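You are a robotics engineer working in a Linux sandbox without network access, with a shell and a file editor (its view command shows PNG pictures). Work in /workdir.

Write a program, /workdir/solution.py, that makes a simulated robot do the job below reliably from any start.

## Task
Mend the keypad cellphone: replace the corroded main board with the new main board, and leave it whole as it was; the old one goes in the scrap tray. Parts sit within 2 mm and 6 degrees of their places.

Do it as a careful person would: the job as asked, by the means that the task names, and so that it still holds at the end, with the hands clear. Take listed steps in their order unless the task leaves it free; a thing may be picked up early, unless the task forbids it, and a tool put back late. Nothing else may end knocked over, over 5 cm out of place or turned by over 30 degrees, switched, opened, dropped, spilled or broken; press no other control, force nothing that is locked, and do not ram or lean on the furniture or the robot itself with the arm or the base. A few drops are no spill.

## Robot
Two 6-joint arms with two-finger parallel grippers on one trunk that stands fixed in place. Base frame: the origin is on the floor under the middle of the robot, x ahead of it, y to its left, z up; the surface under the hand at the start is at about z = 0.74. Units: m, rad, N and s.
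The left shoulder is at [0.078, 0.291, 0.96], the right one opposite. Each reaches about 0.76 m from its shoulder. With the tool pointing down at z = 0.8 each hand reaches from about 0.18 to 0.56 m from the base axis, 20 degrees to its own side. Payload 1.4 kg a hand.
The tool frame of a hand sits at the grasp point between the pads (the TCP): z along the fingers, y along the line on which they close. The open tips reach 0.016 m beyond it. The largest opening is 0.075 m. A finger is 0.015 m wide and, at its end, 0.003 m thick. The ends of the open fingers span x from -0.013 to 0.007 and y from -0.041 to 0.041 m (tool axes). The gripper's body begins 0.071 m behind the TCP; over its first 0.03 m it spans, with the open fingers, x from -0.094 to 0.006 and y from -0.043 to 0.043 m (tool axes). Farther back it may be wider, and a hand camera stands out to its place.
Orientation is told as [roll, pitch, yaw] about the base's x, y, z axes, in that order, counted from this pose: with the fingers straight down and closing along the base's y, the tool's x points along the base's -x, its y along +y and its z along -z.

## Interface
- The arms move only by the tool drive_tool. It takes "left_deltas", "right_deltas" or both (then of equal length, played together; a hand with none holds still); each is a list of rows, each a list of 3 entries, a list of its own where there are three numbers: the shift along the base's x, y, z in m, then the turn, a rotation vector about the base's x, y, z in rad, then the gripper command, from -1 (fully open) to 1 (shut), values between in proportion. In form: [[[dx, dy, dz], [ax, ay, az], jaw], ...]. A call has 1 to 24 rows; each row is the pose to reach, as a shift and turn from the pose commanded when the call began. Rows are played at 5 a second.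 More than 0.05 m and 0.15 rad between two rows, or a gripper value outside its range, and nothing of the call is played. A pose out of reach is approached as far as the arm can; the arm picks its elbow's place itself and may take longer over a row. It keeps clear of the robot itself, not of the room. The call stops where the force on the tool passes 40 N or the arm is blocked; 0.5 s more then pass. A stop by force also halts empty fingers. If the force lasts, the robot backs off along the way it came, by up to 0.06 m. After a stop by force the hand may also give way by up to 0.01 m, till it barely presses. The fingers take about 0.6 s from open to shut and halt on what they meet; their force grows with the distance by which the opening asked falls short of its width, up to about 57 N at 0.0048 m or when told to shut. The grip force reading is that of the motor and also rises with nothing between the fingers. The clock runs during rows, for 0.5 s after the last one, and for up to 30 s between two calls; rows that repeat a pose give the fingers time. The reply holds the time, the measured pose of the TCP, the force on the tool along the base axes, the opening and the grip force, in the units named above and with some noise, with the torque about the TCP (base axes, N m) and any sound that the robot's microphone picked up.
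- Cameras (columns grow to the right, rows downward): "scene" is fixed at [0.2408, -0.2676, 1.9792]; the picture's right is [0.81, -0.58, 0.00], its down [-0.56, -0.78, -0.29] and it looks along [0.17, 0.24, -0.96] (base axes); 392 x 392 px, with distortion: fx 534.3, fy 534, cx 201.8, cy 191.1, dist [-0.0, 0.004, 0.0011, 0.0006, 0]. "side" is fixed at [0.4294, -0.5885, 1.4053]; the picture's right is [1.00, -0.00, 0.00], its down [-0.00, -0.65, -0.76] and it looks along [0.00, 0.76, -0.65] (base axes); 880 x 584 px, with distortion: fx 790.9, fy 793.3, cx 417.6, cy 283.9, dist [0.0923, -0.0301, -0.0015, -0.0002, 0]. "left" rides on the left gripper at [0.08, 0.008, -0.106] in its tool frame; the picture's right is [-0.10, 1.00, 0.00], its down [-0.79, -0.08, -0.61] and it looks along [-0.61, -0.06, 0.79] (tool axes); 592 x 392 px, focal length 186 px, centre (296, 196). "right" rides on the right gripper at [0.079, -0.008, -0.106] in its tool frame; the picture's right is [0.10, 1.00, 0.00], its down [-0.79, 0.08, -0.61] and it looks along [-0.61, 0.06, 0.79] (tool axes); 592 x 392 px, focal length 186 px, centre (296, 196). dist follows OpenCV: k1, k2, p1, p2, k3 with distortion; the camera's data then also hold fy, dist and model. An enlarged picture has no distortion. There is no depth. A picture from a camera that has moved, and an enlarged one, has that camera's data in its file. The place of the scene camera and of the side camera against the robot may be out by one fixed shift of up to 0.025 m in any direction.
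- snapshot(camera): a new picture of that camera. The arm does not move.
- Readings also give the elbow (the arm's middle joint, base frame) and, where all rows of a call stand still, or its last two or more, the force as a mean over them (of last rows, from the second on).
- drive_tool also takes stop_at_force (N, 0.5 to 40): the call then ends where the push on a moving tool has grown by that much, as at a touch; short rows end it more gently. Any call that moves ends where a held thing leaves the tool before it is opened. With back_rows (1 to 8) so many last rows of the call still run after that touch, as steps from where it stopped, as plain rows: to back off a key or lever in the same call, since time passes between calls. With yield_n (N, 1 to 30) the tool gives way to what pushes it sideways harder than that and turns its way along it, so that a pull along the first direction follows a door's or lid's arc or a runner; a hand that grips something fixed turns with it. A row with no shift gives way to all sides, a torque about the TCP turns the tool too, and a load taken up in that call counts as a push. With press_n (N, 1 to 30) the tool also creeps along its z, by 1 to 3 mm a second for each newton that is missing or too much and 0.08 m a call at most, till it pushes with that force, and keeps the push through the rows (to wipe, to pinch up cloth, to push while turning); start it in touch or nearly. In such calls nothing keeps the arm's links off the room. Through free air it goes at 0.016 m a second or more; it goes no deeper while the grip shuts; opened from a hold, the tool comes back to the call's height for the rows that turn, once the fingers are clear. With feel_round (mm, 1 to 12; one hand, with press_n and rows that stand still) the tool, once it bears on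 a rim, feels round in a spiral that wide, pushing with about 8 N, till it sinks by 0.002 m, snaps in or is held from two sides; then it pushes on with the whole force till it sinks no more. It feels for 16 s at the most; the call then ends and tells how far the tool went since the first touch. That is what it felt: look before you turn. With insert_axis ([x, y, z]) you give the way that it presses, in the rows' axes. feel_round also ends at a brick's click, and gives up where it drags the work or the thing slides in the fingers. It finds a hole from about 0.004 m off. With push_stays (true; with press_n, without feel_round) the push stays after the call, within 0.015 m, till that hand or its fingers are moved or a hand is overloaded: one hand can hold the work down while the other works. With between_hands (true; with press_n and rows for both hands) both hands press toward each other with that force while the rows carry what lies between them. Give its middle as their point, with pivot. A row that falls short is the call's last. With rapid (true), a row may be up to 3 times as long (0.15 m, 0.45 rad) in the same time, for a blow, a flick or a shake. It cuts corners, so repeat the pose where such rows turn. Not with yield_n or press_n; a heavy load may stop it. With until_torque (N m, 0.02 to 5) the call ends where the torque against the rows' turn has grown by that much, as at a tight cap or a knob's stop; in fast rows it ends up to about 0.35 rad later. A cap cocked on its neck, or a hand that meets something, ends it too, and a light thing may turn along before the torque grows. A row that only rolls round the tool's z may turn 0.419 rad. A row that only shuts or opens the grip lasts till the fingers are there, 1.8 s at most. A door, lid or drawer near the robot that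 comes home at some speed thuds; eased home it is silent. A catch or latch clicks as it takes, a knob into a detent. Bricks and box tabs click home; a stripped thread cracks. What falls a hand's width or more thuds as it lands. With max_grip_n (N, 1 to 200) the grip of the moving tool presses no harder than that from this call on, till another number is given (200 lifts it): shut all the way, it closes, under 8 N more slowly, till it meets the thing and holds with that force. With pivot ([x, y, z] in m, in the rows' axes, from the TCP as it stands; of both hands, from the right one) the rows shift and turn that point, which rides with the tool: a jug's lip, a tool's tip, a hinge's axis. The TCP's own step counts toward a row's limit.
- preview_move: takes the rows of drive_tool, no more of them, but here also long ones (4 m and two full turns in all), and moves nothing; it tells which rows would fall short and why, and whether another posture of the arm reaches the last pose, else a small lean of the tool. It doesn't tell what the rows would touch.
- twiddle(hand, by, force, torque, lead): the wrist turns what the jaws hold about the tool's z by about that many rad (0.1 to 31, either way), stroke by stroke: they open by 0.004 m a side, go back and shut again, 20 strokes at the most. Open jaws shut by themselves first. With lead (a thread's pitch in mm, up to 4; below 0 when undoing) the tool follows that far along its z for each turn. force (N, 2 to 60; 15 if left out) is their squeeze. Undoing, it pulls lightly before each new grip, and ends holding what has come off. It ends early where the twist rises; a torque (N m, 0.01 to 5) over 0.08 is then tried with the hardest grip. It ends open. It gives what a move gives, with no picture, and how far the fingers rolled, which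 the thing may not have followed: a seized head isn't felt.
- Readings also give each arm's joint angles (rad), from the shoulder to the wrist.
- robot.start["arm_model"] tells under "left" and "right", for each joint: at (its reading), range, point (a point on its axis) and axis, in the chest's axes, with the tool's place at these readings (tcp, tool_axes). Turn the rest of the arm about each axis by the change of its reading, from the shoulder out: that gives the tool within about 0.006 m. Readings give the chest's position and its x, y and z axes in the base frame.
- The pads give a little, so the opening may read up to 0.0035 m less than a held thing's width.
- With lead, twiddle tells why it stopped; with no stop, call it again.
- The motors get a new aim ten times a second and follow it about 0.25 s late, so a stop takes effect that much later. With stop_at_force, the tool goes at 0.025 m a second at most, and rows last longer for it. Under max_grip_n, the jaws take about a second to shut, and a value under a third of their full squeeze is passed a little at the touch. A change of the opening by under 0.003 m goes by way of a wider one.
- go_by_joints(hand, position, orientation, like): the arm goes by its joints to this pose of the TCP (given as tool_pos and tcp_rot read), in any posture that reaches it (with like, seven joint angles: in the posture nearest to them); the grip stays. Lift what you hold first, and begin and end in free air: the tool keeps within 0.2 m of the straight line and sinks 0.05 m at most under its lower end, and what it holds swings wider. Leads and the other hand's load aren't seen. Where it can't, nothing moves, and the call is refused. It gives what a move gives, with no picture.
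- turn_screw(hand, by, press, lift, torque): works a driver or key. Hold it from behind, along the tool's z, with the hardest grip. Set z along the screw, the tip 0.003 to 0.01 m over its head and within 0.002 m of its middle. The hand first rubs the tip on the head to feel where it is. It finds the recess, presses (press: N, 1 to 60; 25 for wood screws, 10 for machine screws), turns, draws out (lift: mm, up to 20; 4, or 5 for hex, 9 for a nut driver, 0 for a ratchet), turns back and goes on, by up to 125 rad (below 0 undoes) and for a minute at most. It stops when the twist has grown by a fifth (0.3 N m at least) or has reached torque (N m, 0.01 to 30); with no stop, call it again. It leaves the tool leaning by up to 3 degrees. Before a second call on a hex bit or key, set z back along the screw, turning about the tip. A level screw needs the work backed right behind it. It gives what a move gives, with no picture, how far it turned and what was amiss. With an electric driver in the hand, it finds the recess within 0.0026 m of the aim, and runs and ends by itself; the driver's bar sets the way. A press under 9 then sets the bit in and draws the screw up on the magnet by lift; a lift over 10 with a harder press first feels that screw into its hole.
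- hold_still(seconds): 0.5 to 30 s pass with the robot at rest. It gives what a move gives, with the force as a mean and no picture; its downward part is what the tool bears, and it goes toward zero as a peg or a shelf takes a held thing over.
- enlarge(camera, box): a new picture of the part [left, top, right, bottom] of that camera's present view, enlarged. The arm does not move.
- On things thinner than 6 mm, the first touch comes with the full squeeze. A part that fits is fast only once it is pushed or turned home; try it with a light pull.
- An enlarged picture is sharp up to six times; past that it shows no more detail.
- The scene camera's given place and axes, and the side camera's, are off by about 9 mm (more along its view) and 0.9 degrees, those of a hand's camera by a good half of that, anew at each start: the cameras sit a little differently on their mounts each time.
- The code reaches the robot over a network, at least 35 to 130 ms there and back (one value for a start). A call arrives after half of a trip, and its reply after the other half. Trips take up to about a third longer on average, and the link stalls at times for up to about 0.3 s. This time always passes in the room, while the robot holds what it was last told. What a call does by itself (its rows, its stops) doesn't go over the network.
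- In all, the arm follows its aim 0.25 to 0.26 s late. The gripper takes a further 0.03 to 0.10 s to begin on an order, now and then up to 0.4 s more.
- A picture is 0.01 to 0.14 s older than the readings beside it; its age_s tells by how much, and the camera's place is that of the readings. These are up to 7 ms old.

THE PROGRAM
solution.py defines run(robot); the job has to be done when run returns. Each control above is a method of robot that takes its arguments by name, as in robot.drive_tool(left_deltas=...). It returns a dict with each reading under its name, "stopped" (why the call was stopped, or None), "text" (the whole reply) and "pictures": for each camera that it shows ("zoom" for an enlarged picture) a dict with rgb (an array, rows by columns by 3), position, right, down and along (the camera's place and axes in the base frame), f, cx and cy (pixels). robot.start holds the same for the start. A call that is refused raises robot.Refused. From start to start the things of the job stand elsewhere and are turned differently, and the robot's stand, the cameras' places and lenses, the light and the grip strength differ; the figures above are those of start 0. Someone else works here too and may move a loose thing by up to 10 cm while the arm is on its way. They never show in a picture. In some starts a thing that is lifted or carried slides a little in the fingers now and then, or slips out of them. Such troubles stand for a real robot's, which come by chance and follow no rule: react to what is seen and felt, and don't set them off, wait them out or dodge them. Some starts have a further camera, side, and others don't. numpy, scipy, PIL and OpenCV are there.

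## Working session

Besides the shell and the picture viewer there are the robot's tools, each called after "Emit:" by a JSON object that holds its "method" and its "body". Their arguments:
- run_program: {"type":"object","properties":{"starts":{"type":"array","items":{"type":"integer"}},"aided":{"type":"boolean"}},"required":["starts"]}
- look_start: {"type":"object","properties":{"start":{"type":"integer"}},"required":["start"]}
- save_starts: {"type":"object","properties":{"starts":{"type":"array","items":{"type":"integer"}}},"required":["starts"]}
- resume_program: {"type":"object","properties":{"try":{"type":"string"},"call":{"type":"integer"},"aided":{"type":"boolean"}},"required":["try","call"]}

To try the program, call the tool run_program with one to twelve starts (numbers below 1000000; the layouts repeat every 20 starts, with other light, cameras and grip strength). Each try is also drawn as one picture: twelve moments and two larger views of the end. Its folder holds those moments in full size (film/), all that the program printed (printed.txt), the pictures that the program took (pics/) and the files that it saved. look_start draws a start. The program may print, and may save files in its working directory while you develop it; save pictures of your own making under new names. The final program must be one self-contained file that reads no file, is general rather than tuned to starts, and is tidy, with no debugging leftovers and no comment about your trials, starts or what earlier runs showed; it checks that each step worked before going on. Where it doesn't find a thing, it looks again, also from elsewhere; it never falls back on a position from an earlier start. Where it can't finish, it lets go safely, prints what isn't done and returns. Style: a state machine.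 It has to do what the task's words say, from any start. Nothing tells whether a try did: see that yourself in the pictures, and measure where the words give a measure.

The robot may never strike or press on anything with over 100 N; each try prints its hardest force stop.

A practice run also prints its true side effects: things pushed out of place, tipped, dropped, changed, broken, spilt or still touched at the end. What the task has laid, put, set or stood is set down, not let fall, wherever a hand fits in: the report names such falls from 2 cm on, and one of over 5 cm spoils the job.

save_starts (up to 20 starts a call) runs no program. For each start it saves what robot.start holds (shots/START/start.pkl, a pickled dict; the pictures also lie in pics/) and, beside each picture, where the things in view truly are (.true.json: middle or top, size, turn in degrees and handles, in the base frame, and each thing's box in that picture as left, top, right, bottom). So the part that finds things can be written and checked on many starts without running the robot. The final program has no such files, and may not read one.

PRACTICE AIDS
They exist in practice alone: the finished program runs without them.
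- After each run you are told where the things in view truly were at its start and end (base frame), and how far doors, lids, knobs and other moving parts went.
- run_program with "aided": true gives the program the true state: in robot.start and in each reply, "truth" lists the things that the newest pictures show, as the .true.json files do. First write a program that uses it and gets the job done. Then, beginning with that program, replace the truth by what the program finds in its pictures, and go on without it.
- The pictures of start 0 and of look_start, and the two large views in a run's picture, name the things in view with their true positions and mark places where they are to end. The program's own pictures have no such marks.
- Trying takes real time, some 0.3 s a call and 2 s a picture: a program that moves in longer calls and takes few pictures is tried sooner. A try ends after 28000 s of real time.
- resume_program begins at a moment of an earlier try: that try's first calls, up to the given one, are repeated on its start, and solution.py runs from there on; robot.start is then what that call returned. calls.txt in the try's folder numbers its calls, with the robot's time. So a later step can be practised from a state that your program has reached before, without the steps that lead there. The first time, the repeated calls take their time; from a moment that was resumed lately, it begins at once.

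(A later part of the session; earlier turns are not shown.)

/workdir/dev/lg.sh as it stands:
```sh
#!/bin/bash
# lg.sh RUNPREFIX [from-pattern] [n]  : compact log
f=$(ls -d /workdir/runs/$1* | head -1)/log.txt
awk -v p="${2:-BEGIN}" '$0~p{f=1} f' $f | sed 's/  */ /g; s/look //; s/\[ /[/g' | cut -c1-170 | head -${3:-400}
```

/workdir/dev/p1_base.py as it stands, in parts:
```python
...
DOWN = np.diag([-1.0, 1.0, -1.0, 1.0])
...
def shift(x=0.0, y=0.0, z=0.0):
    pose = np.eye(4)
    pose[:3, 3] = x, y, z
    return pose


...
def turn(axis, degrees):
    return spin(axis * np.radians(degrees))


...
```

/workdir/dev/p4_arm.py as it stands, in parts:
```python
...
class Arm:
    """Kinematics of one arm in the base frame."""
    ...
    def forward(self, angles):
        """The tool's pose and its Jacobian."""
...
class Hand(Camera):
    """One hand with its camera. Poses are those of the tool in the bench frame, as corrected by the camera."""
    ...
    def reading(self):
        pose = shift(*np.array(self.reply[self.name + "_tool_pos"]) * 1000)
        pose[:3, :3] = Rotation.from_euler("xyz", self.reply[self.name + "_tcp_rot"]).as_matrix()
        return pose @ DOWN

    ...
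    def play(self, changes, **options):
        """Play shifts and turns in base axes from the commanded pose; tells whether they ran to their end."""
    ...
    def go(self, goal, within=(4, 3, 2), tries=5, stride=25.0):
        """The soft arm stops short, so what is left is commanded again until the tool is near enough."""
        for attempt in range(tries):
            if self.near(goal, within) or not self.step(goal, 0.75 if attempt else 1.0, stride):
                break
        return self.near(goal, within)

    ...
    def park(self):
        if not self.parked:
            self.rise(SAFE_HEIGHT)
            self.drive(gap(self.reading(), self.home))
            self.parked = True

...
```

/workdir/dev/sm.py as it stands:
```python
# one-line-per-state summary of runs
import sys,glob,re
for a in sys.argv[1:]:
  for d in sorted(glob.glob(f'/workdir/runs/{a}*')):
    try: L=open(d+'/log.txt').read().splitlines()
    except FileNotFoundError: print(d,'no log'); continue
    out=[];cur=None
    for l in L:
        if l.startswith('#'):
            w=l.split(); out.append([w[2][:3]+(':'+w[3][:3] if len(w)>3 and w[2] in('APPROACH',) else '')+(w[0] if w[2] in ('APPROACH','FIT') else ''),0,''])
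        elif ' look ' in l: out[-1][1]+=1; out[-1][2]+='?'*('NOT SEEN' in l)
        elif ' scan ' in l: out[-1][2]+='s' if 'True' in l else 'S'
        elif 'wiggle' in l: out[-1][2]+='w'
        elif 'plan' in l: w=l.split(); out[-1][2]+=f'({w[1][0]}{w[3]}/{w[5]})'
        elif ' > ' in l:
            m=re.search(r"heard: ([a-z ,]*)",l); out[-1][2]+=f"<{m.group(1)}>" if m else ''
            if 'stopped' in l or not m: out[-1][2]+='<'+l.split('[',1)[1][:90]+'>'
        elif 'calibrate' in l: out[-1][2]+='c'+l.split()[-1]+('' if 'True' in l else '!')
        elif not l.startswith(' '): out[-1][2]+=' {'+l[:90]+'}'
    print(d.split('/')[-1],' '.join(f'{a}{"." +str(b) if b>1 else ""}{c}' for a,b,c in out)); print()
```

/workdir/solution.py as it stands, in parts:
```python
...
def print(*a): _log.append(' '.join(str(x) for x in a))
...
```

```bash
cd /workdir/dev; ./lg.sh 019_start22 "APPROACH new" 70
```

```text
#138 t=159 APPROACH new fit
 plan left yaw 0 pitch 27 room [0.11, 0.43] 16
 #142 new b0.80/70 p0.84/199 [136.8 0.3 8.9 -0.1 0.6 -0.2] tool [-5.5 13.8 28.6] lag 3 Fz 0.2 
#142 t=174 REACH new fit
 #147 new b0.89/65 p0.84/185 [136.1 0.2 7.8 -0.4 0.5 -0.3] tool [2.1 13.9 16.1] lag 2 Fz 0.2 
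 #153 new b0.83/68 p0.81/161 [136.2 -0.4 7.1 0.1 1. 0. ] tool [-2.7 17.3 9.4] lag 5 Fz -0.6 
 #159 new b0.86/65 p0.81/159 [136.5 -0.2 6. 0.6 1.2 0.2] tool [-3.7 18.6 9.3] lag 5 Fz -1.7 
 #162 new b0.81/61 p0.82/178 [136.7 0.4 5.6 0.5 1. 0.1] tool [-0.6 18.9 14.9] lag 5 Fz 0.0 
 #168 new b0.80/60 p0.81/163 [136.9 0.5 5.6 0.4 1. 0.2] tool [0.6 18.8 6.8] lag -2 Fz 0.9 
 #171 new b0.86/60 p0.80/157 [137.9 3.3 4.3 -0.1 0.7 -0.1] tool [0.7 18.7 4.7] lag -3 Fz 0.4 
#171 t=194 GRIP new fit
 #175 new b0.88/64 p0.84/156 [138.8 3.1 4.1 -0.1 0.6 -0.8] tool [1.1 17.9 5. ] lag -5 Fz 0.9 
#175 t=197 CARRY new fit
 #179 new b0.97/77 p0.79/147 [137.6 -1.6 45.3 0. 0.2 -0.6] tool [1. 17.9 5. ] lag 3 Fz -0.2 
 #183 new b0.87/133 p0.81/149 [70.4 0. 42.1 -0.2 -0.1 -0.4] tool [0.5 18.1 5.3] lag 5 Fz -1.3 
 #183 below []
 #185 new b0.75/132 p0.82/151 [1.2 -0.8 16.9 -0. 0.8 0.3] tool [0.6 18. 5.4] lag 4 Fz -3.1 
#185 t=206 FIT new fit
 #187 new b0.76/123 p0.83/154 [0. 0.2 13.7 -0. -0.3 -0.2] tool [0.7 18. 5.4] lag -1 Fz 0.3 
 #189 new b0.76/123 p0.83/154 [-0.6 0.3 12.3 0. -0.4 -0.1] tool [0.7 18. 5.4] lag -1 Fz 0.5 
 #191 new b0.76/122 p0.82/152 [0.8 1.3 12.3 0.1 -0.9 -0.1] tool [0.7 18. 5.4] lag -3 Fz 1.0 
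 #193 new b0.76/121 p0.84/157 [-5.2 -0.7 11.4 -0.8 -0.3 -0. ] tool [1. 17.9 5.3] lag 2 Fz -0.1 
 #195 new b0.72/113 p0.82/152 [-0.4 2.3 8.3 -0.2 -0.2 -0. ] tool [0.9 17.9 5.3] lag -0 Fz -1.0 
 #197 new b0.76/119 p0.82/152 [0.1 -0.3 9. -0. 0.1 -0.2] tool [0.8 18. 5.3] lag 0 Fz 0.7 
 #199 new b0.69/118 p0.81/150 [2.6 1.3 5. 0.5 0.3 0.2] tool [1. 17.9 5.2] lag -2 Fz 2.4 
 #201 new b0.71/120 p0.82/153 [2.9 1.2 5. 0.5 0.1 0.2] tool [0.9 17.9 5.2] lag -3 Fz 1.5 
 #203 new b0.75/120 p0.83/154 [0.8 -0.5 8.3 0.3 -0.3 -0. ] tool [0.9 17.9 5.2] lag -3 Fz 1.1 
 #205 new b0.76/119 p0.83/154 [0.9 -0.8 8. -0. -0.5 -0.1] tool [0.8 17.9 5.3] lag -3 Fz 3.0 
 #207 new b0.71/122 p0.83/155 [1.5 0.1 7.2 -0.6 -1.1 -0.3] tool [0.9 18. 5.2] lag -3 Fz 3.9 
 #209 new b0.75/118 p0.81/151 [0.6 -0.7 8.5 -0.4 -0.3 -0.1] tool [1. 17.9 5.2] lag -2 Fz 2.4 
 #211 new b0.75/118 p0.81/150 [1.1 -0.6 7.8 -0.3 -0.1 0. ] tool [0.9 18. 5.3] lag -3 Fz 3.5 
 #213 new b0.71/121 p0.82/152 [1.8 0.3 6.9 -0.6 -0.5 -0.1] tool [0.8 18. 5.2] lag -3 Fz 5.7 
 #215 new b0.71/120 p0.84/156 [3.4 1.1 4.6 0. 0. 0.2] tool [0.9 17.9 5.2] lag -3 Fz 5.7 
 #217 new b0.77/124 p0.83/155 [1. -0.6 8.3 -0.4 -0.7 -0.2] tool [0.9 18. 5.2] lag -3 Fz 4.8 
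 #219 new b0.76/120 p0.83/155 [1.1 -0.6 8.1 -0.3 -0.6 -0.1] tool [0.9 17.9 5.1] lag -3 Fz 9.8 
 #221 new b0.78/124 p0.82/153 [1.1 -0.6 8.3 -0.4 -0.6 -0.2] tool [0.9 18. 5.1] lag -3 Fz 5.9 
 #223 new b0.77/121 p0.82/153 [1.1 -0.6 8.3 -0.4 -0.3 -0.1] tool [0.9 18. 5. ] lag 0 Fz 7.3 
 #225 new b0.71/121 p0.84/156 [1.4 -0.2 7.8 -0.5 -0.1 -0. ] tool [1. 18. 5.] lag -3 Fz 9.1 
 #227 new b0.72/122 p0.83/154 [1.5 -0.3 7.8 -0.4 -0.1 0.1] tool [1. 18. 5.] lag -0 Fz 8.3 
 #229 new b0.78/124 p0.84/155 [1.2 -0.4 8.3 -0.4 -0.4 0. ] tool [1.1 18. 5. ] lag 0 Fz 8.6 
 #231 new b0.77/125 p0.84/156 [1.4 -0.2 8.1 -0.3 -0.2 0.1] tool [1.2 18. 5. ] lag -2 Fz 11.5 
 #233 new b0.72/122 p0.84/155 [2. 0.3 7.4 -0.4 -0.2 0.1] tool [1.1 18. 5. ] lag -1 Fz 9.3 
 #235 new b0.77/123 p0.84/155 [0.2 -0.6 10. -0.9 -1. -0.3] tool [1.1 18. 5.1] lag -0 Fz 8.8 
 #237 new b0.75/129 p0.86/157 [1.5 0. 8.1 -0.5 -0.2 0. ] tool [1.1 17.9 5.2] lag -2 Fz 9.5 
fit: the new main board doesn't go into its seat
#237 t=267 RECOVER new fit
#258 t=289 SEEK new fit
 #260 new b0.96/45 p0.89/217 [136.7 -3.4 15.3 -1. -0.2 0.2] tool [1.3 18.4 45.9] lag 5 Fz 0.1 
#260 t=289 APPROACH new fit
 plan left yaw 0 pitch 30 room [0.13, 0.44] 16
 #265 new b0.85/52 p0.88/214 [130.4 -15.1 19.2 -0.3 0.4 0.3] tool [0.6 15.3 35.8] lag -1 Fz -1.2 
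#265 t=298 REACH new fit
 #272 new b0.82/61 p0.27/55 [130.4 -15.1 19.2 -0.3 0.4 0.3] tool [5.1 27.6 6.4] lag 0 Fz -2.0 NOT SEEN
reach: the new main board is lost from sight
#272 t=305 RECOVER new fit
#274 t=309 APPROACH new fit
 plan left yaw 0 pitch 27 room [0.11, 0.42] 16
 #277 new b0.94/62 p0.86/211 [135.9 -1.8 8.8 -1.1 0.2 0.1] tool [-6.2 13.9 44.7] lag 5 Fz -0.1 
#277 t=315 APPROACH new fit
 plan left yaw 0 pitch 30 room [0.13, 0.44] 16
 #281 new b0.88/46 p0.87/213 [136.1 1.9 11.4 -4.4 -1.6 -1.1] tool [1.3 15.3 36.8] lag 3 Fz -1.4 
#281 t=323 REACH new fit
 #286 new b0.87/62 p0.83/191 [135.8 4.5 11.8 -5.5 -1.9 -2. ] tool [3.8 13.4 18.4] lag -2 Fz 0.9 
 #289 new b0.90/65 p0.81/177 [136. 5.2 12.5 -6.4 -2.9 -2.9] tool [0.4 18.6 14.2] lag -1 Fz -0.4 
 #292 new b0.88/64 p0.77/151 [136.1 5.1 12.4 -5.6 -2.4 -2.9] tool [-1. 18.1 5.6] lag -2 Fz 2.0 
#292 t=331 GRIP new fit
 #296 new b0.93/71 p0.81/151 [137.2 5.5 12.4 -5.9 -2.8 -3. ] tool [-0.6 17.9 5. ] lag -4 Fz 0.6 
#296 t=334 CARRY new fit
 #300 new b0.90/90 p0.85/157 [133.7 0.4 34. 5. 2.7 0.6] tool [-0.5 18. 5. ] lag 6 Fz -0.6 
 #303 new b0.97/86 p0.82/152 [136.7 -4.6 40.4 0.7 0.9 0. ] tool [-0.5 17.9 5. ] lag 4 Fz -0.3 
```

```bash
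cd /workdir/dev; python3 sm.py 019_start25 019_start26 | cut -c1-4200
```

```text
019_start25 BEGss APP:cov#10(l90/0)c0.69/79!c0.81/92 REA.2 GRI CAR.2<pop> SET REL APP:fra#47(l90/0) REA.2 GRI CAR.2<pop> SET REL APP:old#78(r90/21)c0.75/86 REA.2 GRI CAR.3??s SET REL INSss APP:new#128(l90/0) REA.3 GRI CAR.3 FIT#159.6 PRE REL APP:new#175(l90/0) APP:fra#178(l90/0) REA.2 GRI CAR.3 FIT#203.26wwwww {fit: the inner frame doesn't go into its seat} REC SEE APP:fra#282(l90/0) REA.2 GRI CAR.3 FIT#307.26 {fit: the inner frame doesn't go into its seat} REC<"left hand out of reach, approached as far as the arm can: row 7 (row 7: the arm would mee> SEE?Ss APP:fra#389(l90/0) DRA SEE APP:fra#411(l90/0) DRA SEE APP:fra#433(l90/0) DRA SEE APP:cov#454(l90/0)?s APP:fra#461(l90/0) DRA<"left hand out of reach, approached as far as the arm can: row 6 (row 6: the arm would mee> SEE?s APP:cov#488(l90/0)<"left hand out of reach, approached as far as the arm can: row 1 (row 1: the arm would mee><"left hand out of reach, approached as far as the arm can: row 1 (row 1: the arm would mee><"left hand out of reach, approached as far as the arm can: row 1 (row 1: the arm would mee><"left hand out of reach, approached as far as the arm can: row 1 (row 1: the arm would mee><"left hand out of reach, approached as far as the arm can: row 1 (row 1: the arm would mee> REA.2?<"left hand out of reach, approached as far as the arm can: row 2 (row 2: the arm would mee>? {reach: the back cover is lost from sight} REC APP:fra#506(l90/0) DRA<"left hand out of reach, approached as far as the arm can: row 5 (row 5: the arm would mee> SEE?s APP:fra#533(l90/0) DRA<"left hand out of reach, approached as far as the arm can: row 4 (row 4: the arm would mee> SEE?s APP:fra#559(l90/0) DRA SEE?S<"left hand out of reach, approached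 as far as the arm can: row 1 (row 1: the arm would mee><"left hand out of reach, approached as far as the arm can: row 1 (row 1: the arm would mee>s APP:cov#590(l90/0)<"left hand out of reach, approached as far as the arm can: row 1 (row 1: the arm would mee><"left hand out of reach, approached as far as the arm can: row 2 (row 2: the arm would mee><"left hand out of reach, approached as far as the arm can: row 1 (row 1: the arm would mee><"left hand out of reach, approached as far as the arm can: row 1 (row 1: the arm would mee><"left hand out of reach, approached as far as the arm can: row 1 (row 1: the arm would mee><"left hand out of reach, approached as far as the arm can: row 1 (row 1: the arm would mee><"left hand out of reach, approached as far as the arm can: row 1 (row 1: the arm would mee>s APP:fra#600(l90/0) DRA<"left hand out of reach, approached as far as the arm can: row 1 (row 1: the arm would mee> SEE?S<"left hand out of reach, approached as far as the arm can: row 1 (row 1: the arm would mee><"left hand out of reach, approached as far as the arm can: row 1 (row 1: the arm would mee>Ss APP:fra#636(l90/0)<"left hand out of reach, approached as far as the arm can: row 10 (row 10: the arm would m><"left hand out of reach, approached as far as the arm can: row 1 (row 1: the arm would mee><"left hand out of reach, approached as far as the arm can: row 1 (row 1: the arm would mee><"left hand out of reach, approached as far as the arm can: row 1 (row 1: the arm would mee><"left hand out of reach, approached as far as the arm can: row 1 (row 1: the arm would mee><"left hand out of reach, approached as far as the arm can: row 1 (row 1: the arm would mee>?S<"left hand out of reach, approached as far as the arm can: row 1 (row 1: the arm would mee><"left hand out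 of reach, approached as far as the arm can: row 1 (row 1: the arm would mee>Ss APP:fra#654(l90/0)<"left hand out of reach, approached as far as the arm can: row 10 (row 10: the arm would m><"left hand out of reach, approached as far as the arm can: row 1 (row 1: the arm would mee><"left hand out of reach, approached as far as the arm can: row 1 (row 1: the arm would mee><"left hand out of reach, approached as far as the arm can: row 1 (row 1: the arm would mee><"left hand out of reach, approached as far as the arm can: row 1 (row 1: the arm would mee><"left hand out of reach, approached as far as the arm can: row 1 (row 1: the arm would mee>?S<"left hand out of reach, ap

019_start26 BEGss APP:cov#10(l-90/6)c0.73/78!c0.73/78!c0.86/92<'left hand out of reach, approached as far as the arm can: row 9 (row 9: joint 6 at its en><'left hand out of reach, approached as far as the arm can: row 1 (row 1: joint 6 at its en><'left hand out of reach, approached as far as the arm can: row 1 (row 1: joint 6 at its en><'left hand out of reach, approached as far as the arm can: row 1 (row 1: joint 6 at its en><'left hand out of reach, approached as far as the arm can: row 1 (row 1: joint 6 at its en><'left hand out of reach, approached as far as the arm can: row 1 (row 1: joint 6 at its en><'left hand out of reach, approached as far as the arm can: row 1 (row 1: joint 6 at its en><'left hand out of reach, approached as far as the arm can: row 1 (row 1: joint 6 at its en> APP:cov#28(l90/9) REA.2 GRI CAR.2<pop> SET REL APP:fra#58(l-90/3) REA.2 GRI CAR.2<pop> SET REL APP:old#94(r90/48)c0.86/98 REA.2? GRI? CAR.3??s SET REL INSss APP:new#147(r90/36) REA.4<'right hand out of reach, approached as far as the arm can: row 3 (row 3: the arm is stret><'right hand out of reach, approached as far as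 the arm can: row 1 (row 1: the arm is stret><'right hand out of reach, approached as far as the arm can: row 1 (row 1: the arm is stret><'right hand out of reach, approached as far as the arm can: row 1 (row 1: the arm is stret>?<'right hand out of reach, approached as far as the arm can: row 1 (row 1: the arm is stret><'right hand out of reach, approached as far as the arm can: row 1 (row 1: the arm is stret><'right hand out of reach, approached as far as the arm can: row 1 (row 1: the arm is stret>? {reach: the new main board is lost from sight} REC<'right hand out of reach, approached as far as the arm can: row 4 (row 4: the arm is stret><'right hand out of reach, approached as far as the arm can: row 2 (row 2: the arm is stret><'right hand out of reach, approached as far as the arm can: row 1 (row 1: the arm is stret><'right hand out of reach, approached as far as the arm can: row 1 (row 1: the arm is stret> APP:new#176(r90/42)<'right hand out of reach, approached as far as the arm can: row 1 (row 1: the arm is stret> REA.5<'right hand out of reach, approached as far as the arm can: row 1 (row 1: joint 4 at its e><'right hand out of reach, approached as far as the arm can: row 1 (row 1: joint 4 at its e><'right hand out of reach, approached as far as the arm can: row 1 (row 1: joint 4 at its e><'right hand out of reach, approached as far as the arm can: row 1 (row 1: joint 4 at its e><'right hand out of reach, approached as far as the arm can: row 1 (row 1: joint 4 at its e><'right hand out of reach, approached as far as the arm can: row 1 (row 1: joint 4 at its e><'right hand out of reach, approached as far as the arm can: row 1 (row 1: joint 4 at its e><'right hand out of reach, approached as far as the arm can: row 1 (row 1: joint 4 at its e><'right hand out of reach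, approached as far as the arm can: row 1 (row 1: joint 4 at its e><'right hand out of reach, approached as far as the arm can: row 1 (row 1: joint 4 at its e><'right hand out of reach, approached as far as the arm can: row 1 (row 1: joint 4 at its e><'right hand out of reach, approached as far as the arm can: row 1 (row 1: joint 4 at its e><'right hand out of reach, approached as far as the arm can: row 1 (row 1: joint 4 at its e><'right hand out of reach, approached as far as the arm can: row 1 (row 1: joint 4 at its e><'right hand out of reach, approached as far as the arm can: row 1 (row 1: joint 4 at its e><'right hand out of reach, approached as far as the arm can: row 1 (row 1: joint 4 at its e> {reach: the fingers don't get round the new main board} REC APP:new#224(r90/36)<'stops so far: 1', 'stopped in row 1 (right hand): the arm was blocked; the commanded pose> REA.5<'stops so far: 1'] F [3.8, 1.1, -3.1]><'right hand out of reach, approached as far as the arm can: row 2 (row 2: joint 3 at its e><'right hand out of reach, approached as far as the arm can: row 3 (row 3: joint 3 at its e><'right hand out of reach, approached as far as the arm can: row 2 (row 2: joint 3 at its e><'right hand out of reach, approached as far as the arm can: row 2 (row
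```

```bash
cd /workdir/dev; K=1.6 python3 rp.py 019_start22 185:bench,new 199:bench,new 221:bench,new 237:bench,new
```

```text
(no output)
```

View /workdir/pics/m.png

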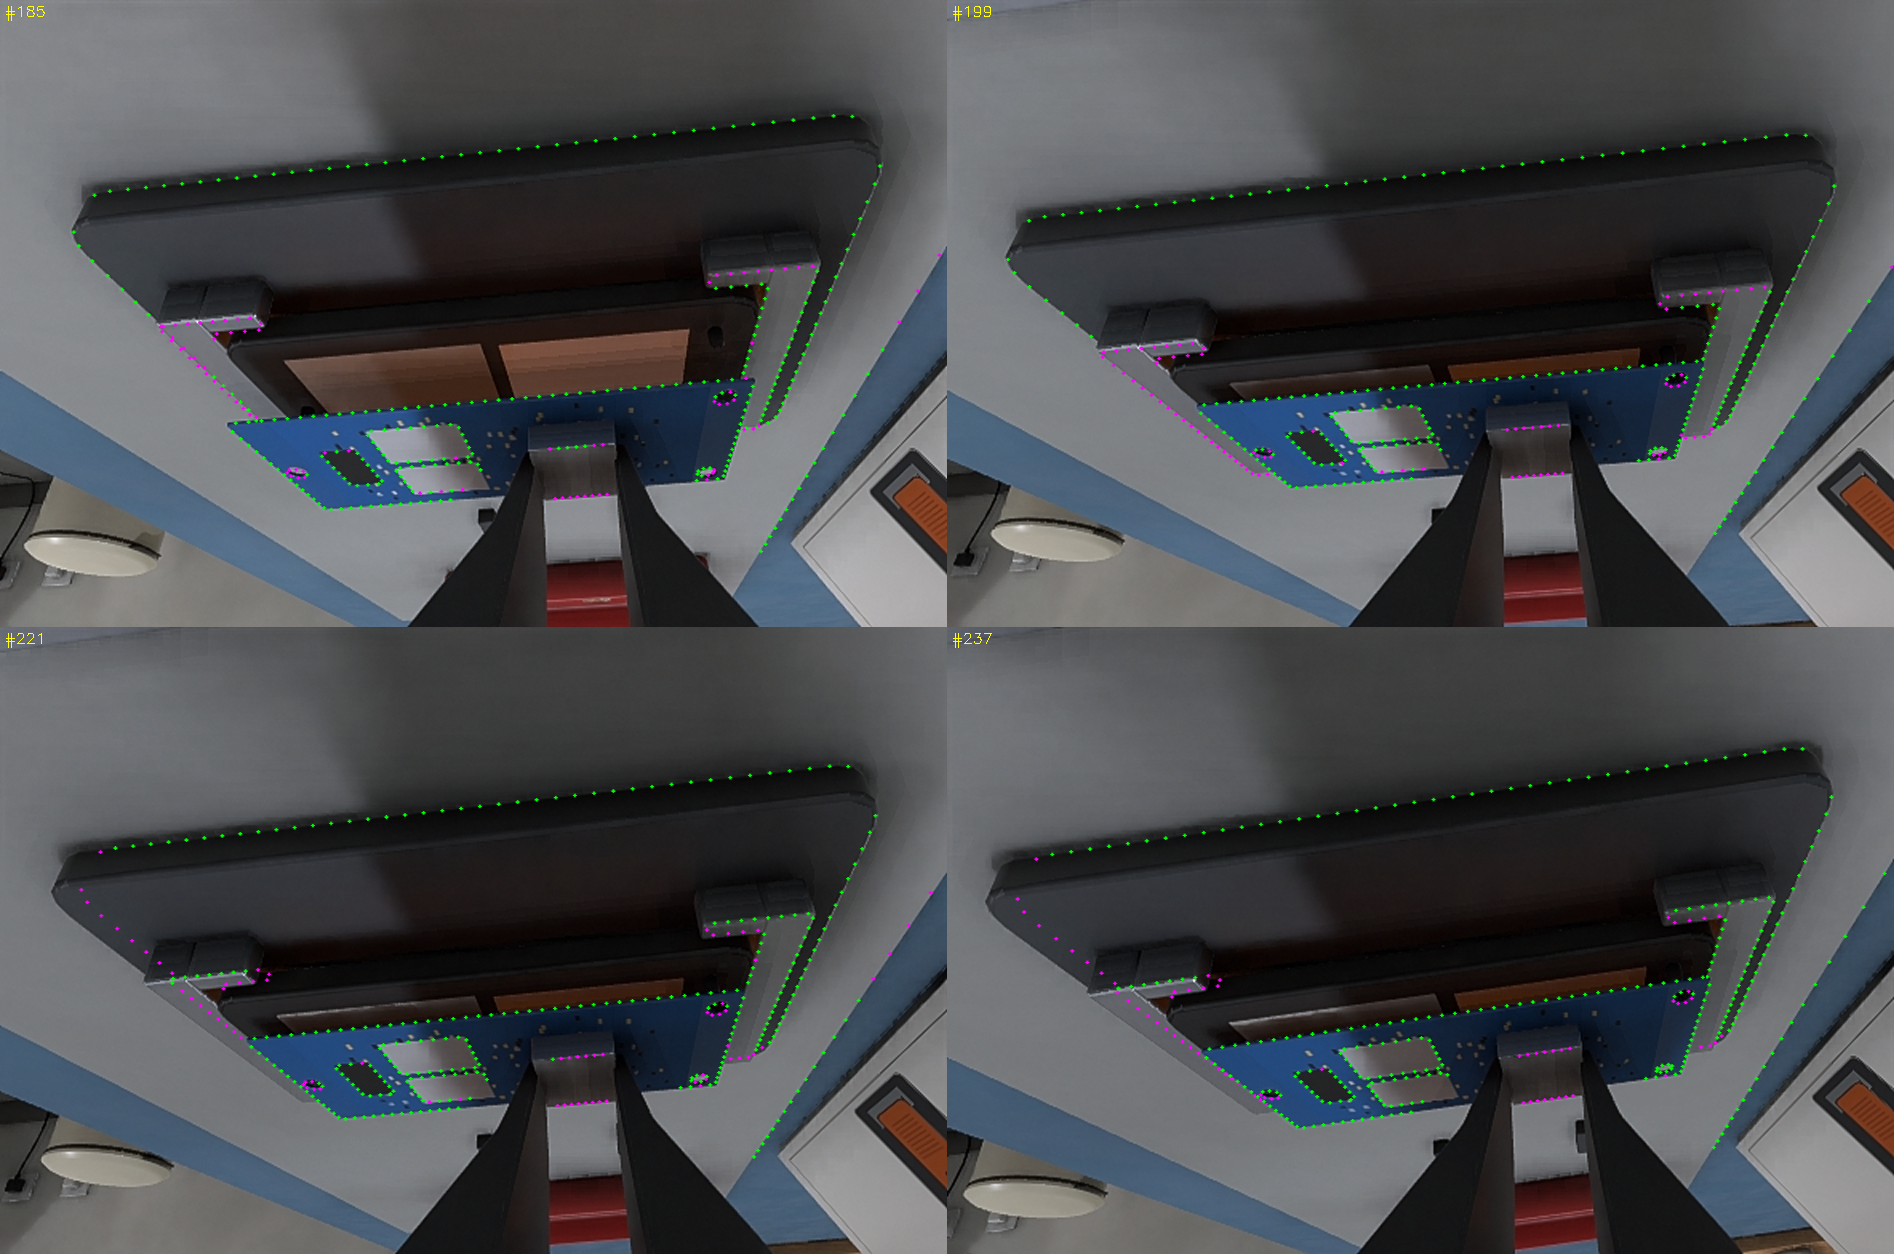

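```bash
cd /workdir/dev; ./lg.sh 019_start25 "APPROACH new" 112
```

```text
#128 t=152 APPROACH new fit
 plan left yaw 90 pitch 0 room [0.23, 0.48] 16
 #132 new b0.78/191 p0.89/218 [135.7 0.9 6.6 -0.5 0.2 0.4] tool [-0.8 13.1 41.4] lag -2 Fz -0.8 
#132 t=161 REACH new fit
 #138 new b0.68/111 p0.78/174 [136.4 0.9 8.5 -0.4 -0.1 0.3] tool [0.2 15.1 12.2] lag 2 Fz 0.6 
 #141 new b0.68/112 p0.78/177 [136.8 -0.6 9.6 -0.2 -0.3 0.1] tool [-1.1 19. 12. ] lag 4 Fz -0.7 
 #145 new b0.61/99 p0.77/165 [136.5 -2. 8.7 0.3 -0.4 -0.3] tool [-0.2 19.9 2.1] lag -1 Fz 0.9 
#145 t=174 GRIP new fit
 #149 new b0.66/117 p0.90/165 [138. -2.1 9.1 0. 2.2 0.3] tool [-0.5 20.6 1.6] lag -3 Fz 0.6 
#149 t=178 CARRY new fit
 #154 new b0.70/145 p0.88/161 [138.2 -2.6 40.8 -0.1 1.4 0.4] tool [-0.6 20.7 1.6] lag 5 Fz -1.1 
 #157 new b0.87/172 p0.80/146 [66.8 4.7 41.4 -0.2 0.6 -0.1] tool [-0.5 20.7 1.5] lag 3 Fz -2.1 
 #157 below []
 #159 new b0.79/145 p0.89/149 [1.1 1.1 16.3 0.4 -1.6 -0.1] tool [-0.4 20.7 1.5] lag 3 Fz -1.3 
#159 t=189 FIT new fit
 #161 new b0.80/148 p0.85/142 [0.3 0.7 15.4 -0. -1.5 -0.1] tool [-0.4 20.7 1.5] lag -2 Fz 0.5 
 #163 new b0.80/147 p0.91/153 [-0.7 1.4 10.7 -0. -0.5 0.3] tool [-0.5 20.7 1.6] lag 1 Fz 1.1 
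 #165 new b0.77/156 p0.92/168 [-0.1 -0.1 9.9 0.1 -0.3 0.3] tool [-0.5 20.7 1.3] lag -1 Fz 0.0 
 #167 new b0.76/155 p0.93/157 [0.2 -0.5 6.5 -0.7 0.7 -0.1] tool [-0.6 20.7 1.7] lag -0 Fz 0.7 
 #169 new b0.78/155 p0.94/158 [0.7 0. 3.6 -0.2 0.6 -0. ] tool [-0.6 20.6 1.7] lag -1 Fz 1.4 
 #171 new b0.80/152 p0.96/162 [0.7 -0.2 1.1 -0.2 -0.5 -0.1] tool [-0.6 20.6 1.7] lag -2 Fz -0.1 
#171 t=202 PRESS new fit
#172 t=206 RELEASE new fit
#175 t=210 APPROACH new fit
 plan left yaw 90 pitch 0 room [0.48] 16
 #178 new b0.81/188 p0.92/231 [-0. -0.6 -0. -0.1 0.3 0.1] tool [-0. 19.9 36.3] lag -2 Fz 1.7 
#178 t=211 APPROACH frame fit
 plan left yaw 90 pitch 0 room [0.64, 0.48] 16
 #182 frame b0.77/233 p0.87/278 [-109.2 2.6 6.7 0.5 -0.1 0.1] tool [1.9 18.4 37.3] lag -2 Fz 1.2 
 #183 muster [] ['0.97/126', '0.88/69'] 
#183 t=215 REACH frame fit
 #187 frame b0.86/210 p0.86/283 [-109.2 2.6 6.4 0.4 -0.1 0.1] tool [-0.1 17.9 17.7] lag -1 Fz 1.5 
 #190 frame b0.87/188 p0.90/289 [-109.3 2.6 6.8 0.3 0. 0.1] tool [-1. 16.3 2.9] lag -1 Fz 2.3 
#190 t=222 GRIP frame fit
 #194 frame b0.86/195 p0.85/273 [-111. 1.7 7. 0.2 0.5 1.2] tool [-0.1 15.8 2.8] lag 1 Fz 0.5 
#194 t=226 CARRY frame fit
 #197 frame b0.80/224 p0.76/239 [-111.9 1.7 39.2 -0.3 0.3 1.1] tool [-0.1 15.9 2.7] lag 3 Fz -1.4 
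 #200 frame b0.84/214 p0.82/258 [-66.6 -0.7 43.2 -0.1 -0.7 0.3] tool [-0.2 16. 2.6] lag 1 Fz 0.5 
 #201 below ['0.92/195']
 #203 frame b0.89/201 p0.87/273 [-0.8 -1.3 16.2 -0.4 -0.1 -0. ] tool [-0.1 16. 2.6] lag 1 Fz -1.6 
#203 t=234 FIT frame fit
 #205 frame b0.87/195 p0.89/277 [-0.8 -1.3 12.5 -0.6 0.3 -0. ] tool [-0.1 15.9 2.7] lag 0 Fz -0.3 
 #207 frame b0.86/184 p0.86/269 [1.1 0.7 11.3 0.1 0.3 -0. ] tool [-0.1 16. 2.5] lag 0 Fz -0.3 
 #209 frame b0.89/193 p0.87/270 [-0.8 -0.4 9.2 -0. 0.1 -0.1] tool [-0.1 16.1 2.4] lag 1 Fz -1.9 
 #211 frame b0.85/187 p0.88/273 [-0.8 -0.4 9.1 0.2 -0.2 -0. ] tool [-0.1 16. 2.5] lag 0 Fz 0.6 
 #213 frame b0.86/183 p0.87/272 [1.5 0.8 11.2 0.2 0.1 -0.1] tool [-0.1 16. 2.5] lag -2 Fz -0.1 
 #215 frame b0.88/190 p0.87/270 [1.6 0.1 10.5 0.1 -0.2 0.1] tool [-0.1 16. 2.5] lag -0 Fz -1.3 
 #217 frame b0.87/186 p0.88/280 [-0.1 -0.8 9.4 -0.1 0.6 -0. ] tool [-0.1 16.1 2.5] lag 1 Fz -0.7 
 #219 frame b0.82/194 p0.87/270 [1.1 -0. 6.8 0.2 -0.5 -0. ] tool [-0.1 16. 2.5] lag -1 Fz -0.1 
 #221 frame b0.84/199 p0.85/266 [1.1 -0.1 6.8 0. -0.4 -0.1] tool [-0.1 16. 2.5] lag -4 Fz 3.0 
 #223 frame b0.84/198 p0.87/271 [1.1 -0.1 6.8 -0.1 -0.1 -0.1] tool [-0.1 16. 2.5] lag -7 Fz 5.4 
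 wiggle 2.1
 #225 frame b0.83/204 p0.86/269 [1.1 0.1 6.8 -0.2 -0.3 -0.2] tool [-0.1 16. 2.6] lag -8 Fz 3.8 
 wiggle 2.6
 #227 frame b0.80/194 p0.84/264 [1.1 0.1 6.8 -0.1 -0.5 -0.2] tool [-0.1 16. 2.5] lag -8 Fz 2.5 
 wiggle 3.1
 #229 frame b0.83/198 p0.88/277 [1.2 0.2 6.8 -0.1 -0.5 -0.1] tool [-0.2 16. 2.6] lag -8 Fz 4.1 
 wiggle 3.6
 #231 frame b0.82/193 p0.86/270 [1.2 0.2 6.9 0. -0.7 -0.2] tool [-0.1 16. 2.5] lag -8 Fz 3.5 
 wiggle 4.1
 #233 frame b0.84/202 p0.87/271 [1.2 0.3 6.8 -0.2 -0.5 -0.2] tool [-0.2 16. 2.6] lag -7 Fz 4.3 
 #235 frame b0.82/192 p0.88/273 [1.4 0.4 6.7 0.1 -0.3 0.3] tool [-0.1 16. 2.5] lag -8 Fz 4.2 
 #237 frame b0.82/192 p0.85/264 [1.3 0.3 6.8 0. -0.1 0.2] tool [-0.1 16. 2.5] lag -3 Fz 1.2 
 #239 frame b0.82/193 p0.88/274 [1.2 0.3 6.7 -0.1 -0.1 0.1] tool [-0.1 16. 2.6] lag -7 Fz 2.8 
 #241 frame b0.80/187 p0.86/268 [1. 0.1 6.7 0.3 -0.1 0.1] tool [-0.1 16. 2.5] lag -8 Fz 3.9 
 #243 frame b0.79/186 p0.88/275 [1. 0.1 6.6 0.2 -0.3 -0.1] tool [-0.1 16. 2.6] lag -8 Fz 4.8 
 #245 frame b0.84/198 p0.88/275 [0.9 0.1 6.8 -0.1 -0.3 0.1] tool [-0.1 16. 2.5] lag -8 Fz 3.1 
 #247 frame b0.82/199 p0.86/269 [0.7 0.1 6.6 -0.1 -0.1 0.1] tool [-0.1 16. 2.5] lag -8 Fz 3.5 
 #249 frame b0.82/199 p0.88/273 [0.6 0. 6.6 -0.1 0. 0. ] tool [-0.1 16. 2.6] lag -8 Fz 3.5 
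 #251 frame b0.81/205 p0.89/278 [0.4 -0. 6.6 -0.1 0.2 0. ] tool [-0.1 16. 2.5] lag -8 Fz 4.5 
 #253 frame b0.81/198 p0.88/274 [0.3 -0.1 6.6 0. -0.2 0. ] tool [-0.1 16. 2.6] lag -8 Fz 3.8 
 #255 frame b0.83/206 p0.89/279 [-1.4 0.1 4.3 0.3 -0.4 -0. ] tool [-0.2 16. 2.5] lag -6 Fz 1.6 
fit: the inner frame doesn't go into its seat
#255 t=300 RECOVER frame fit
#279 t=325 SEEK frame fit
 #281 frame b0.79/230 p0.85/280 [-109.5 3.8 6.6 0.4 -0.4 -0.2] tool [-0.2 16.5 49.6] lag 3 Fz -1.0 
 #282 muster [] ['1.00/129', '0.88/69'] 
#282 t=325 APPROACH frame fit
 plan left yaw 90 pitch 0 room [0.63, 0.48] 16
 #286 frame b0.78/214 p0.85/281 [-109.5 3.8 6.6 0.5 -0.7 -0.2] tool [1.7 16.1 36.1] lag -0 Fz 1.2 
 #287 muster [] ['0.98/127', '0.92/72'] 
#287 t=328 REACH frame fit
 #291 frame b0.84/206 p0.84/277 [-109.6 3.7 6.7 0.3 -0.2 -0.2] tool [-0.3 17.4 17.6] lag 1 Fz 1.6 
 #294 frame b0.83/176 p0.86/275 [-109.7 3.7 6.8 0.4 -0.3 -0.2] tool [0.3 17.5 3. ] lag 0 Fz 2.4 
#294 t=334 GRIP frame fit
 #298 frame b0.81/185 p0.86/271 [-109.9 3.6 6.9 0.3 -0.2 0.1] tool [-0.1 15.9 3.3] lag 2 Fz 0.4 
#298 t=338 CARRY frame fit
 #301 frame b0.80/223 p0.77/243 [-111.4 2.3 39.5 -0.2 0.3 0.1] tool [-0. 16. 3.2] lag 3 Fz -2.0 
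 #304 frame b0.87/223 p0.82/257 [-66.8 0.8 43.9 -0.1 -0.8 0.1] tool [-0.1 16.1 3. ] lag 1 Fz 0.1 
 #305 below ['0.83/177']
 #307 frame b0.89/199 p0.83/262 [-0.4 -2.8 16.8 -0.4 0. -0.1] tool [-0.1 16.1 3. ] lag 1 Fz 0.4 
#307 t=346 FIT frame fit
 #309 frame b0.89/194 p0.87/273 [-0.3 -2.8 13.6 -0.5 0.4 -0. ] tool [-0.1 16.1 3. ] lag -0 Fz -1.4 
 #311 frame b0.87/190 p0.81/255 [1.7 -0.3 12. 0.1 -0.1 -0.1] tool [-0.1 16.1 3.1] lag -0 Fz 0.5 
 #313 frame b0.88/193 p0.81/255 [1.5 -0.2 11.8 0.1 -0.1 -0. ] tool [-0.1 16.1 3.1] lag -1 Fz 0.1 
 #315 frame b0.88/192 p0.84/264 [1.3 -0.2 11.4 -0.1 -0.2 -0.1] tool [-0.1 16.1 3. ] lag -1 Fz 2.8 
 #317 frame b0.86/187 p0.84/265 [1.1 0.3 11.4 -0.2 -0.4 0. ] tool [-0.1 16.1 3. ] lag -1 Fz 2.4 
 #319 frame b0.85/184 p0.85/267 [1. 0.3 11.3 -0.3 -0.5 -0. ] tool [-0.1 16.1 3. ] lag -1 Fz 2.7 
 #321 frame b0.88/192 p0.86/269 [0.9 0.3 11.3 -0.2 -0.4 0.3] tool [-0.1 16.1 3.1] lag -1 Fz -0.5 
 #323 frame b0.85/185 p0.85/266 [0.7 0.2 11.1 -0. -0.1 0.2] tool [-0.1 16.1 3. ] lag -0 Fz 4.0 
 #325 frame b0.85/184 p0.85/268 [0.6 0.2 11.2 0.3 -0.1 0. ] tool [-0.1 16.1 3. ] lag -1 Fz 3.6 
 #327 frame b0.84/182 p0.86/271 [0.5 0.1 11.2 0.3 -0.1 -0.2] tool [-0.1 16.1 3.1] lag -4 Fz 5.7 
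 #329 frame b0.88/191 p0.83/261 [0.5 0. 11.1 -0. 0. -0.1] tool [-0.1 16.1 3. ] lag -3 Fz 7.4 
 #331 frame b0.88/191 p0.83/260 [0.6 -0.2 11. -0.6 -0.4 0.1] tool [-0.1 16.1 3.1] lag -3 Fz 9.1 
 #333 frame b0.86/188 p0.83/262 [0.7 -0.4 10.9 -0.5 -0.2 0.4] tool [-0.1 16.1 3.1] lag -3 Fz 10.8 
 #335 frame b0.86/189 p0.86/270 [0.6 -0.5 10.9 -0.3 -0.2 0. ] tool [-0.1 16.1 3. ] lag -1 Fz 10.5 
 #337 frame b0.85/187 p0.85/266 [0.6 -0.5 10.9 -0.5 -0.1 -0.1] tool [-0.1 16.1 3. ] lag -3 Fz 12.8 
 #339 frame b0.82/178 p0.82/256 [0.5 -0.7 11.4 -4.3 -0.2 -0.2] tool [-0.1 16.5 2.2] lag -2 Fz 11.8 
 #341 frame b0.81/160 p0.79/249 [0.5 -0.8 11.5 -3.7 -0. 0.3] tool [-0.1 17.1 1.4] lag 0 Fz 12.4 
 #343 frame b0.78/145 p0.78/244 [0.5 -0.6 11.3 -1.3 0.4 0.2] tool [-0.2 17.4 1.1] lag 1 Fz 12.4 
 #345 frame b0.78/146 p0.81/250 [0.4 -0.4 11.8 -5.6 -0.5 0.1] tool [-0.2 18.1 0.3] lag -1 Fz 12.6 
 #347 frame b0.81/154 p0.81/247 [0.5 -0.5 12.2 -4.2 1.1 0. ] tool [-0.2 19.4 -0.6] lag -3 Fz 13.1 
```

```bash
cd /workdir/dev; ./lg.sh 019_start26 "BEGIN" 400 | awk '!(/ > /&&c++%4)' | cut -c1-230 | sed -n '1,22p;44,90p'; head -c 1500 ../runs/019_start26/calls.txt
```

```text
#0 t=0 BEGIN 
 #8 scan scene tray True 0.87/110 [261.5 8.3 0. 0. 0. 0.2]
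 #10 scan scene new True 0.88/214 [135.5 0.9 5.2 -0.1 0.2 -0. ]
#10 t=5 APPROACH cover clear
 plan left yaw -90 pitch 6 room [0.22, 0.16] 16
 calibrate left False [79. 7.5 -106.8] 0.73/78
 calibrate left False [79. 7.5 -106.8] 0.73/78
 calibrate left True [80.7 -0.2 -102.6] 0.86/92
 bench [510.7 67.6 745. 0. 0. -45.2] offset [14.2 -3.3 -4.7] lean [0.9 -1.3 0. ] 0.72/157
 #20 > left ['left hand out of reach, approached as far as the arm can: row 9 (row 9: joint 6 at its end (1 is at the shoulder); short by 0.001 m and 0.087 rad)'] F [6.5,
 #24 > left ['left hand out of reach, approached as far as the arm can: row 1 (row 1: joint 6 at its end (1 is at the shoulder); short by 0.001 m and 0.087 rad)'] F [2.3,
 #28 cover b0.92/206 p0.98/161 [-0.1 0. 0.2 -0.1 0.1 0. ] tool [-21.8 -44.6 51.7] lag -78 Fz 0.3 
#28 t=33 APPROACH cover clear
 plan left yaw 90 pitch 9 room [0.17, 0.56] 16
 #31 cover b0.83/199 p0.99/217 [-0. -0.1 0.3 -0.2 -0.1 -0. ] tool [1.2 -0.4 37.4] lag -84 Fz 0.1 
#31 t=39 REACH cover clear
 #34 cover b0.87/174 p0.98/214 [-0. -0. 0.2 -0.2 -0.1 -0. ] tool [0.2 0.7 24.8] lag -84 Fz 0.8 
 #36 cover b0.89/162 p0.96/211 [-0. 0. 0.2 -0.1 -0.1 -0. ] tool [0. 0.6 6.7] lag -85 Fz -0.5 
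#36 t=44 GRIP cover clear
 #39 cover b0.89/155 p0.90/173 [0. 0.1 0.1 -0.2 0.1 0. ] tool [-0.1 0.2 5.2] lag -82 Fz -0.7 
#39 t=47 CARRY cover clear
 #40 > left ['heard: pop'] F [1.6, 0.3, -0.8]
 bench [510.7 67.6 745. 0. 0. -45.2] offset [13.5 -5.5 -2.7] lean [0.9 -0.3 -0.4] 0.70/199
 #103 old b0.64/159 p0.72/113 [0.2 0.4 0.1 0. -0.1 -0. ] tool [-2.9 16.7 35.9] lag 5 Fz -1.0 
#103 t=139 REACH old scrap
 #108 old b0.68/142 p0.65/93 [0.3 1.2 -0. 0. -0.2 -0. ] tool [-0.1 16.9 16.7] lag -3 Fz 0.0 
 #113 old b0.78/162 p0.50/57 [0.3 1.2 -0. 0. -0.2 -0. ] tool [1.7 19.5 6.2] lag -7 Fz 0.8 NOT SEEN
#113 t=150 GRIP old scrap
 #116 old b0.74/161 p0.53/48 [0.3 1.2 -0. 0. -0.2 -0. ] tool [-0.1 20.9 6.3] lag -8 Fz 1.0 NOT SEEN
#116 t=154 CARRY old scrap
 #120 old b0.74/121 p0.32/31 [-0.1 -3.5 12.6 -0.9 0.2 -0.1] tool [-0.1 20.9 6.3] lag 7 Fz 1.1 NOT SEEN
 #121 old b0.73/123 p0.38/61 [-0. -3.5 12.7 -0.9 0.2 -0.1] tool [-0.1 20.9 6.3] lag 7 Fz 1.1 NOT SEEN
 #124 old b0.00/0 p0.73/66 [251.2 -0.9 39.1 -0.3 0.5 0.2] tool [-0.2 21.4 6.9] lag 3 Fz 0.0 
 #126 scan right tray True 0.98/84 [254.3 2.6 0. -0. -0. -179.9]
#126 t=166 SET_DOWN old scrap
#138 t=179 RELEASE old scrap
#141 t=182 INSPECT_TRAY old scrap
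 #145 scan scene tray True 0.85/108 [261.5 8.4 0. -0. -0. -179.8]
 #147 scan scene old True 0.88/137 [250.1 -2.4 -4.3 1. 1.3 0.2]
#147 t=188 APPROACH new fit
 plan right yaw 90 pitch 36 room [0.09, 0.21] 16
 #151 new b0.52/84 p0.78/191 [131.2 2.7 9.1 0.1 0.1 0.5] tool [3.9 17.2 33.4] lag -3 Fz -0.8 
#151 t=201 REACH new fit
 #156 new b0.57/82 p0.74/175 [131.9 1.6 7.4 0.1 0.3 0.4] tool [-0.9 19.9 19.2] lag -3 Fz 1.7 
 #159 new b0.62/69 p0.71/152 [139.2 -2.3 9.1 0. 15. 0.1] tool [-3.3 18.6 1.1] lag -2 Fz 1.9 
 #162 > right ['right hand out of reach, approached as far as the arm can: row 1 (row 1: the arm is stretched; short by 0.003 m and 0.035 rad)'] F [-0.5, 0.1, 0.4]
 #165 new b0.51/73 p0.59/141 [139.2 -2.3 9.1 0. 15. 0.1] tool [-1.1 15.7 3. ] lag -1 Fz 2.0 NOT SEEN
 #169 > right ['right hand out of reach, approached as far as the arm can: row 1 (row 1: the arm is stretched; short by 0.003 m and 0.017 rad)'] F [1.6, 1.3, 0.6]
 #171 new b0.53/81 p0.31/68 [139.2 -2.3 9.1 0. 15. 0.1] tool [-1. 14.3 3.3] lag 4 Fz 0.6 NOT SEEN
reach: the new main board is lost from sight
#171 t=219 RECOVER new fit
 #176 > right ['right hand out of reach, approached as far as the arm can: row 1 (row 1: the arm is stretched; short by 0.005 m and 0.0 rad)'] F [0.7, -0.4, 1.4]
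#176 t=225 APPROACH new fit
 plan right yaw 90 pitch 42 room [0.12, 0.28] 16
 #188 new b0.53/76 p0.76/186 [147.4 -3.3 7.2 0.2 2.3 -0.7] tool [-4.9 34.7 36.4] lag 81 Fz 1.8 
#188 t=240 REACH new fit
 #195 new b0.41/58 p0.75/182 [146.3 -3.2 7.3 0.1 1.7 -0.6] tool [9.3 33.8 39.9] lag 6 Fz 3.9 
 #198 > right ['right hand out of reach, approached as far as the arm can: row 1 (row 1: joint 4 at its end (1 is at the shoulder); short by 0.005 m and 0.017 rad)'] F [1
 #201 new b0.48/62 p0.71/174 [146.3 -3.2 7.2 0. 1.7 -0.6] tool [9.2 33.8 39.8] lag -70 Fz 3.1 
 #204 > right ['right hand out of reach, approached as far as the arm can: row 1 (row 1: joint 4 at its end (1 is at the shoulder); short by 0.005 m and 0.017 rad)'] F [1
 #207 new b0.46/65 p0.72/175 [146.4 -3.2 7.2 0.1 1.6 -0.6] tool [9.2 33.8 39.7] lag -145 Fz 3.4 
 #210 > right ['right hand out of reach, approached as far as the arm can: row 1 (row 1: joint 4 at its end (1 is at the shoulder); short by 0.005 m and 0.017 rad)'] F [1
 #213 new b0.48/62 p0.75/183 [146.4 -3.2 7.3 0.2 1.7 -0.6] tool [9.1 33.9 39.5] lag -220 Fz 2.6 
 #216 > right ['right hand out of reach, approached as far as the arm can: row 1 (row 1: joint 4 at its end (1 is at the shoulder); short by 0.004 m and 0.017 rad)'] F [1
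 #219 new b0.47/60 p0.71/173 [146.3 -3.1 7.2 0.2 1.9 -0.5] tool [8.9 33.8 39.5] lag -295 Fz 2.2 
reach: the fingers don't get round the new main board
#219 t=269 RECOVER new fit
#224 t=275 APPROACH new fit
 plan right yaw 90 pitch 36 room [0.08, 0.2] 16
1 2.1 s drive_tool
2 5.0 s drive_tool
3 5.2 s snapshot
4 5.3 s enlarge
5 6.2 s snapshot
6 6.5 s enlarge
7 7.7 s enlarge
8 8.7 s enlarge
9 9.1 s enlarge
10 11.2 s enlarge
11 16.4 s drive_tool
12 17.2 s drive_tool
13 17.3 s enlarge
14 20.1 s drive_tool
15 20.2 s enlarge
16 22.0 s drive_tool
17 22.8 s drive_tool
18 22.9 s enlarge
19 24.0 s snapshot
20 27.6 s drive_tool
21 28.4 s drive_tool
22 29.2 s drive_tool
23 30.1 s drive_tool
24 30.9 s drive_tool
25 31.7 s drive_tool
26 32.5 s drive_tool
27 33.3 s drive_tool
28 33.4 s enlarge
29 37.8 s drive_tool
30 38.6 s drive_tool
31 38.7 s enlarge
32 40.4 s drive_tool
33 41.6 s drive_tool
34 41.7 s enlarge
35 43.8 s drive_tool
36 43.9 s enlarge
37 45.2 s drive_tool
38 46.8 s drive_tool
39 46.9 s enlarge
40 49.1 s drive_tool
41 50.0 s drive_tool
42 50.2 s enlarge
43 53.6 s drive_tool
44 53.8 s enlarge
45 53.9 s snapshot
46 56.1 s drive_tool
47 57.7 s drive_tool
48 58.5 s drive_tool
49 59.5 s drive_tool
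50 60.4 s drive_tool
51 61.2 s drive_tool
52 62.0 s drive_tool
53 62.8 s drive_tool
54 63.6 s drive_tool
55 64.6 s drive_tool
56 66.4 s drive_tool
57 67.6 s drive_tool
58 68.4 s drive_tool
59 70.2 s drive_tool
60 74.2 s drive_tool
61 78.0 s drive_tool
62 78.8 s drive_tool
63 79.6 s drive_tool
64 79.7 s enlarge
65 81.6 s enlarge
66 83.2 s drive_tool
67 84.5 s drive_tool
68 85.3 s drive_tool
69 85.4 s enlarge
70 88.4 s drive_tool
71 88.5 s enlarge
72 91.3 s drive_tool
73 92.9 s drive_tool
74 93.0 s enlarge
75 96.4 s drive_tool
76 97.4 s driv
```

```bash
cd /workdir/dev; cat > x1.py <<'EOF'


import pickle
def run(robot):
    log=[]
    L,R=Hand(robot,'left'),Hand(robot,'right')
    for h in (L,R):
        h.bench=shift(503,80,748)@turn(Z,-45); h.park()
    rng=np.random.default_rng(0)
    def q(h): return np.array(h.reply[h.name+'_joint angles'])[Arm.JOINTS]
    def do(h,tag,rows):
        J=h.arm.forward(q(h))[1]
        ch=np.array(rows)@J.T
        h.play(ch)
        log.append(dict(tag=tag,hand=h.name,rows=np.array(rows),ch=ch,q=q(h),pose=h.reading(),J=J,t=h.reply['time_s'],F=h.reply[h.name+'_contact_force']))
    for h,goal,name in ((L,shift(0,16,70)@turn(Z,90)@turn(Y,-9)@DOWN,'A'),(R,shift(135,18,60)@turn(Z,90)@turn(Y,-45)@DOWN,'B')):
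        h.go(goal)
        do(h,name+'0',[np.zeros(6)])
        s=np.array([1,1,1,1,1,1.])
        for d,n in ((1,10),(-1,18),(1,16)):
            for _ in range(n): do(h,name+'stair',[d*s*0.002])
        for amp in (0.02,0.03):
            for k in range(14):
                J=h.arm.forward(q(h))[1]
                dx=np.r_[rng.uniform(-1.5,1.5,3),0,0,0]*(k>1)
                dq=np.linalg.solve(J,dx)
                sg=np.sign(np.linalg.solve(J,np.r_[0,0,-1,0,0,0])+1e-5*np.array([1e3,0,0,0,1e3,1e3]))
                do(h,name+f'anti{amp}',[dq-sg*amp,dq-sg*amp,dq-sg*amp/2,dq,dq])
        h.park()
    pickle.dump(log,open('x.pkl','wb'))
    print(robot.start['arm_model']['left']['range'], h.reply['text'])
EOF
cat p1_base.py p2a_model.py p2b_parts.py p3_vision.py p4_arm.py x1.py > ../solution.py; python3 -m pyflakes ../solution.py
```

```text
python3.13: No module named pyflakes
```

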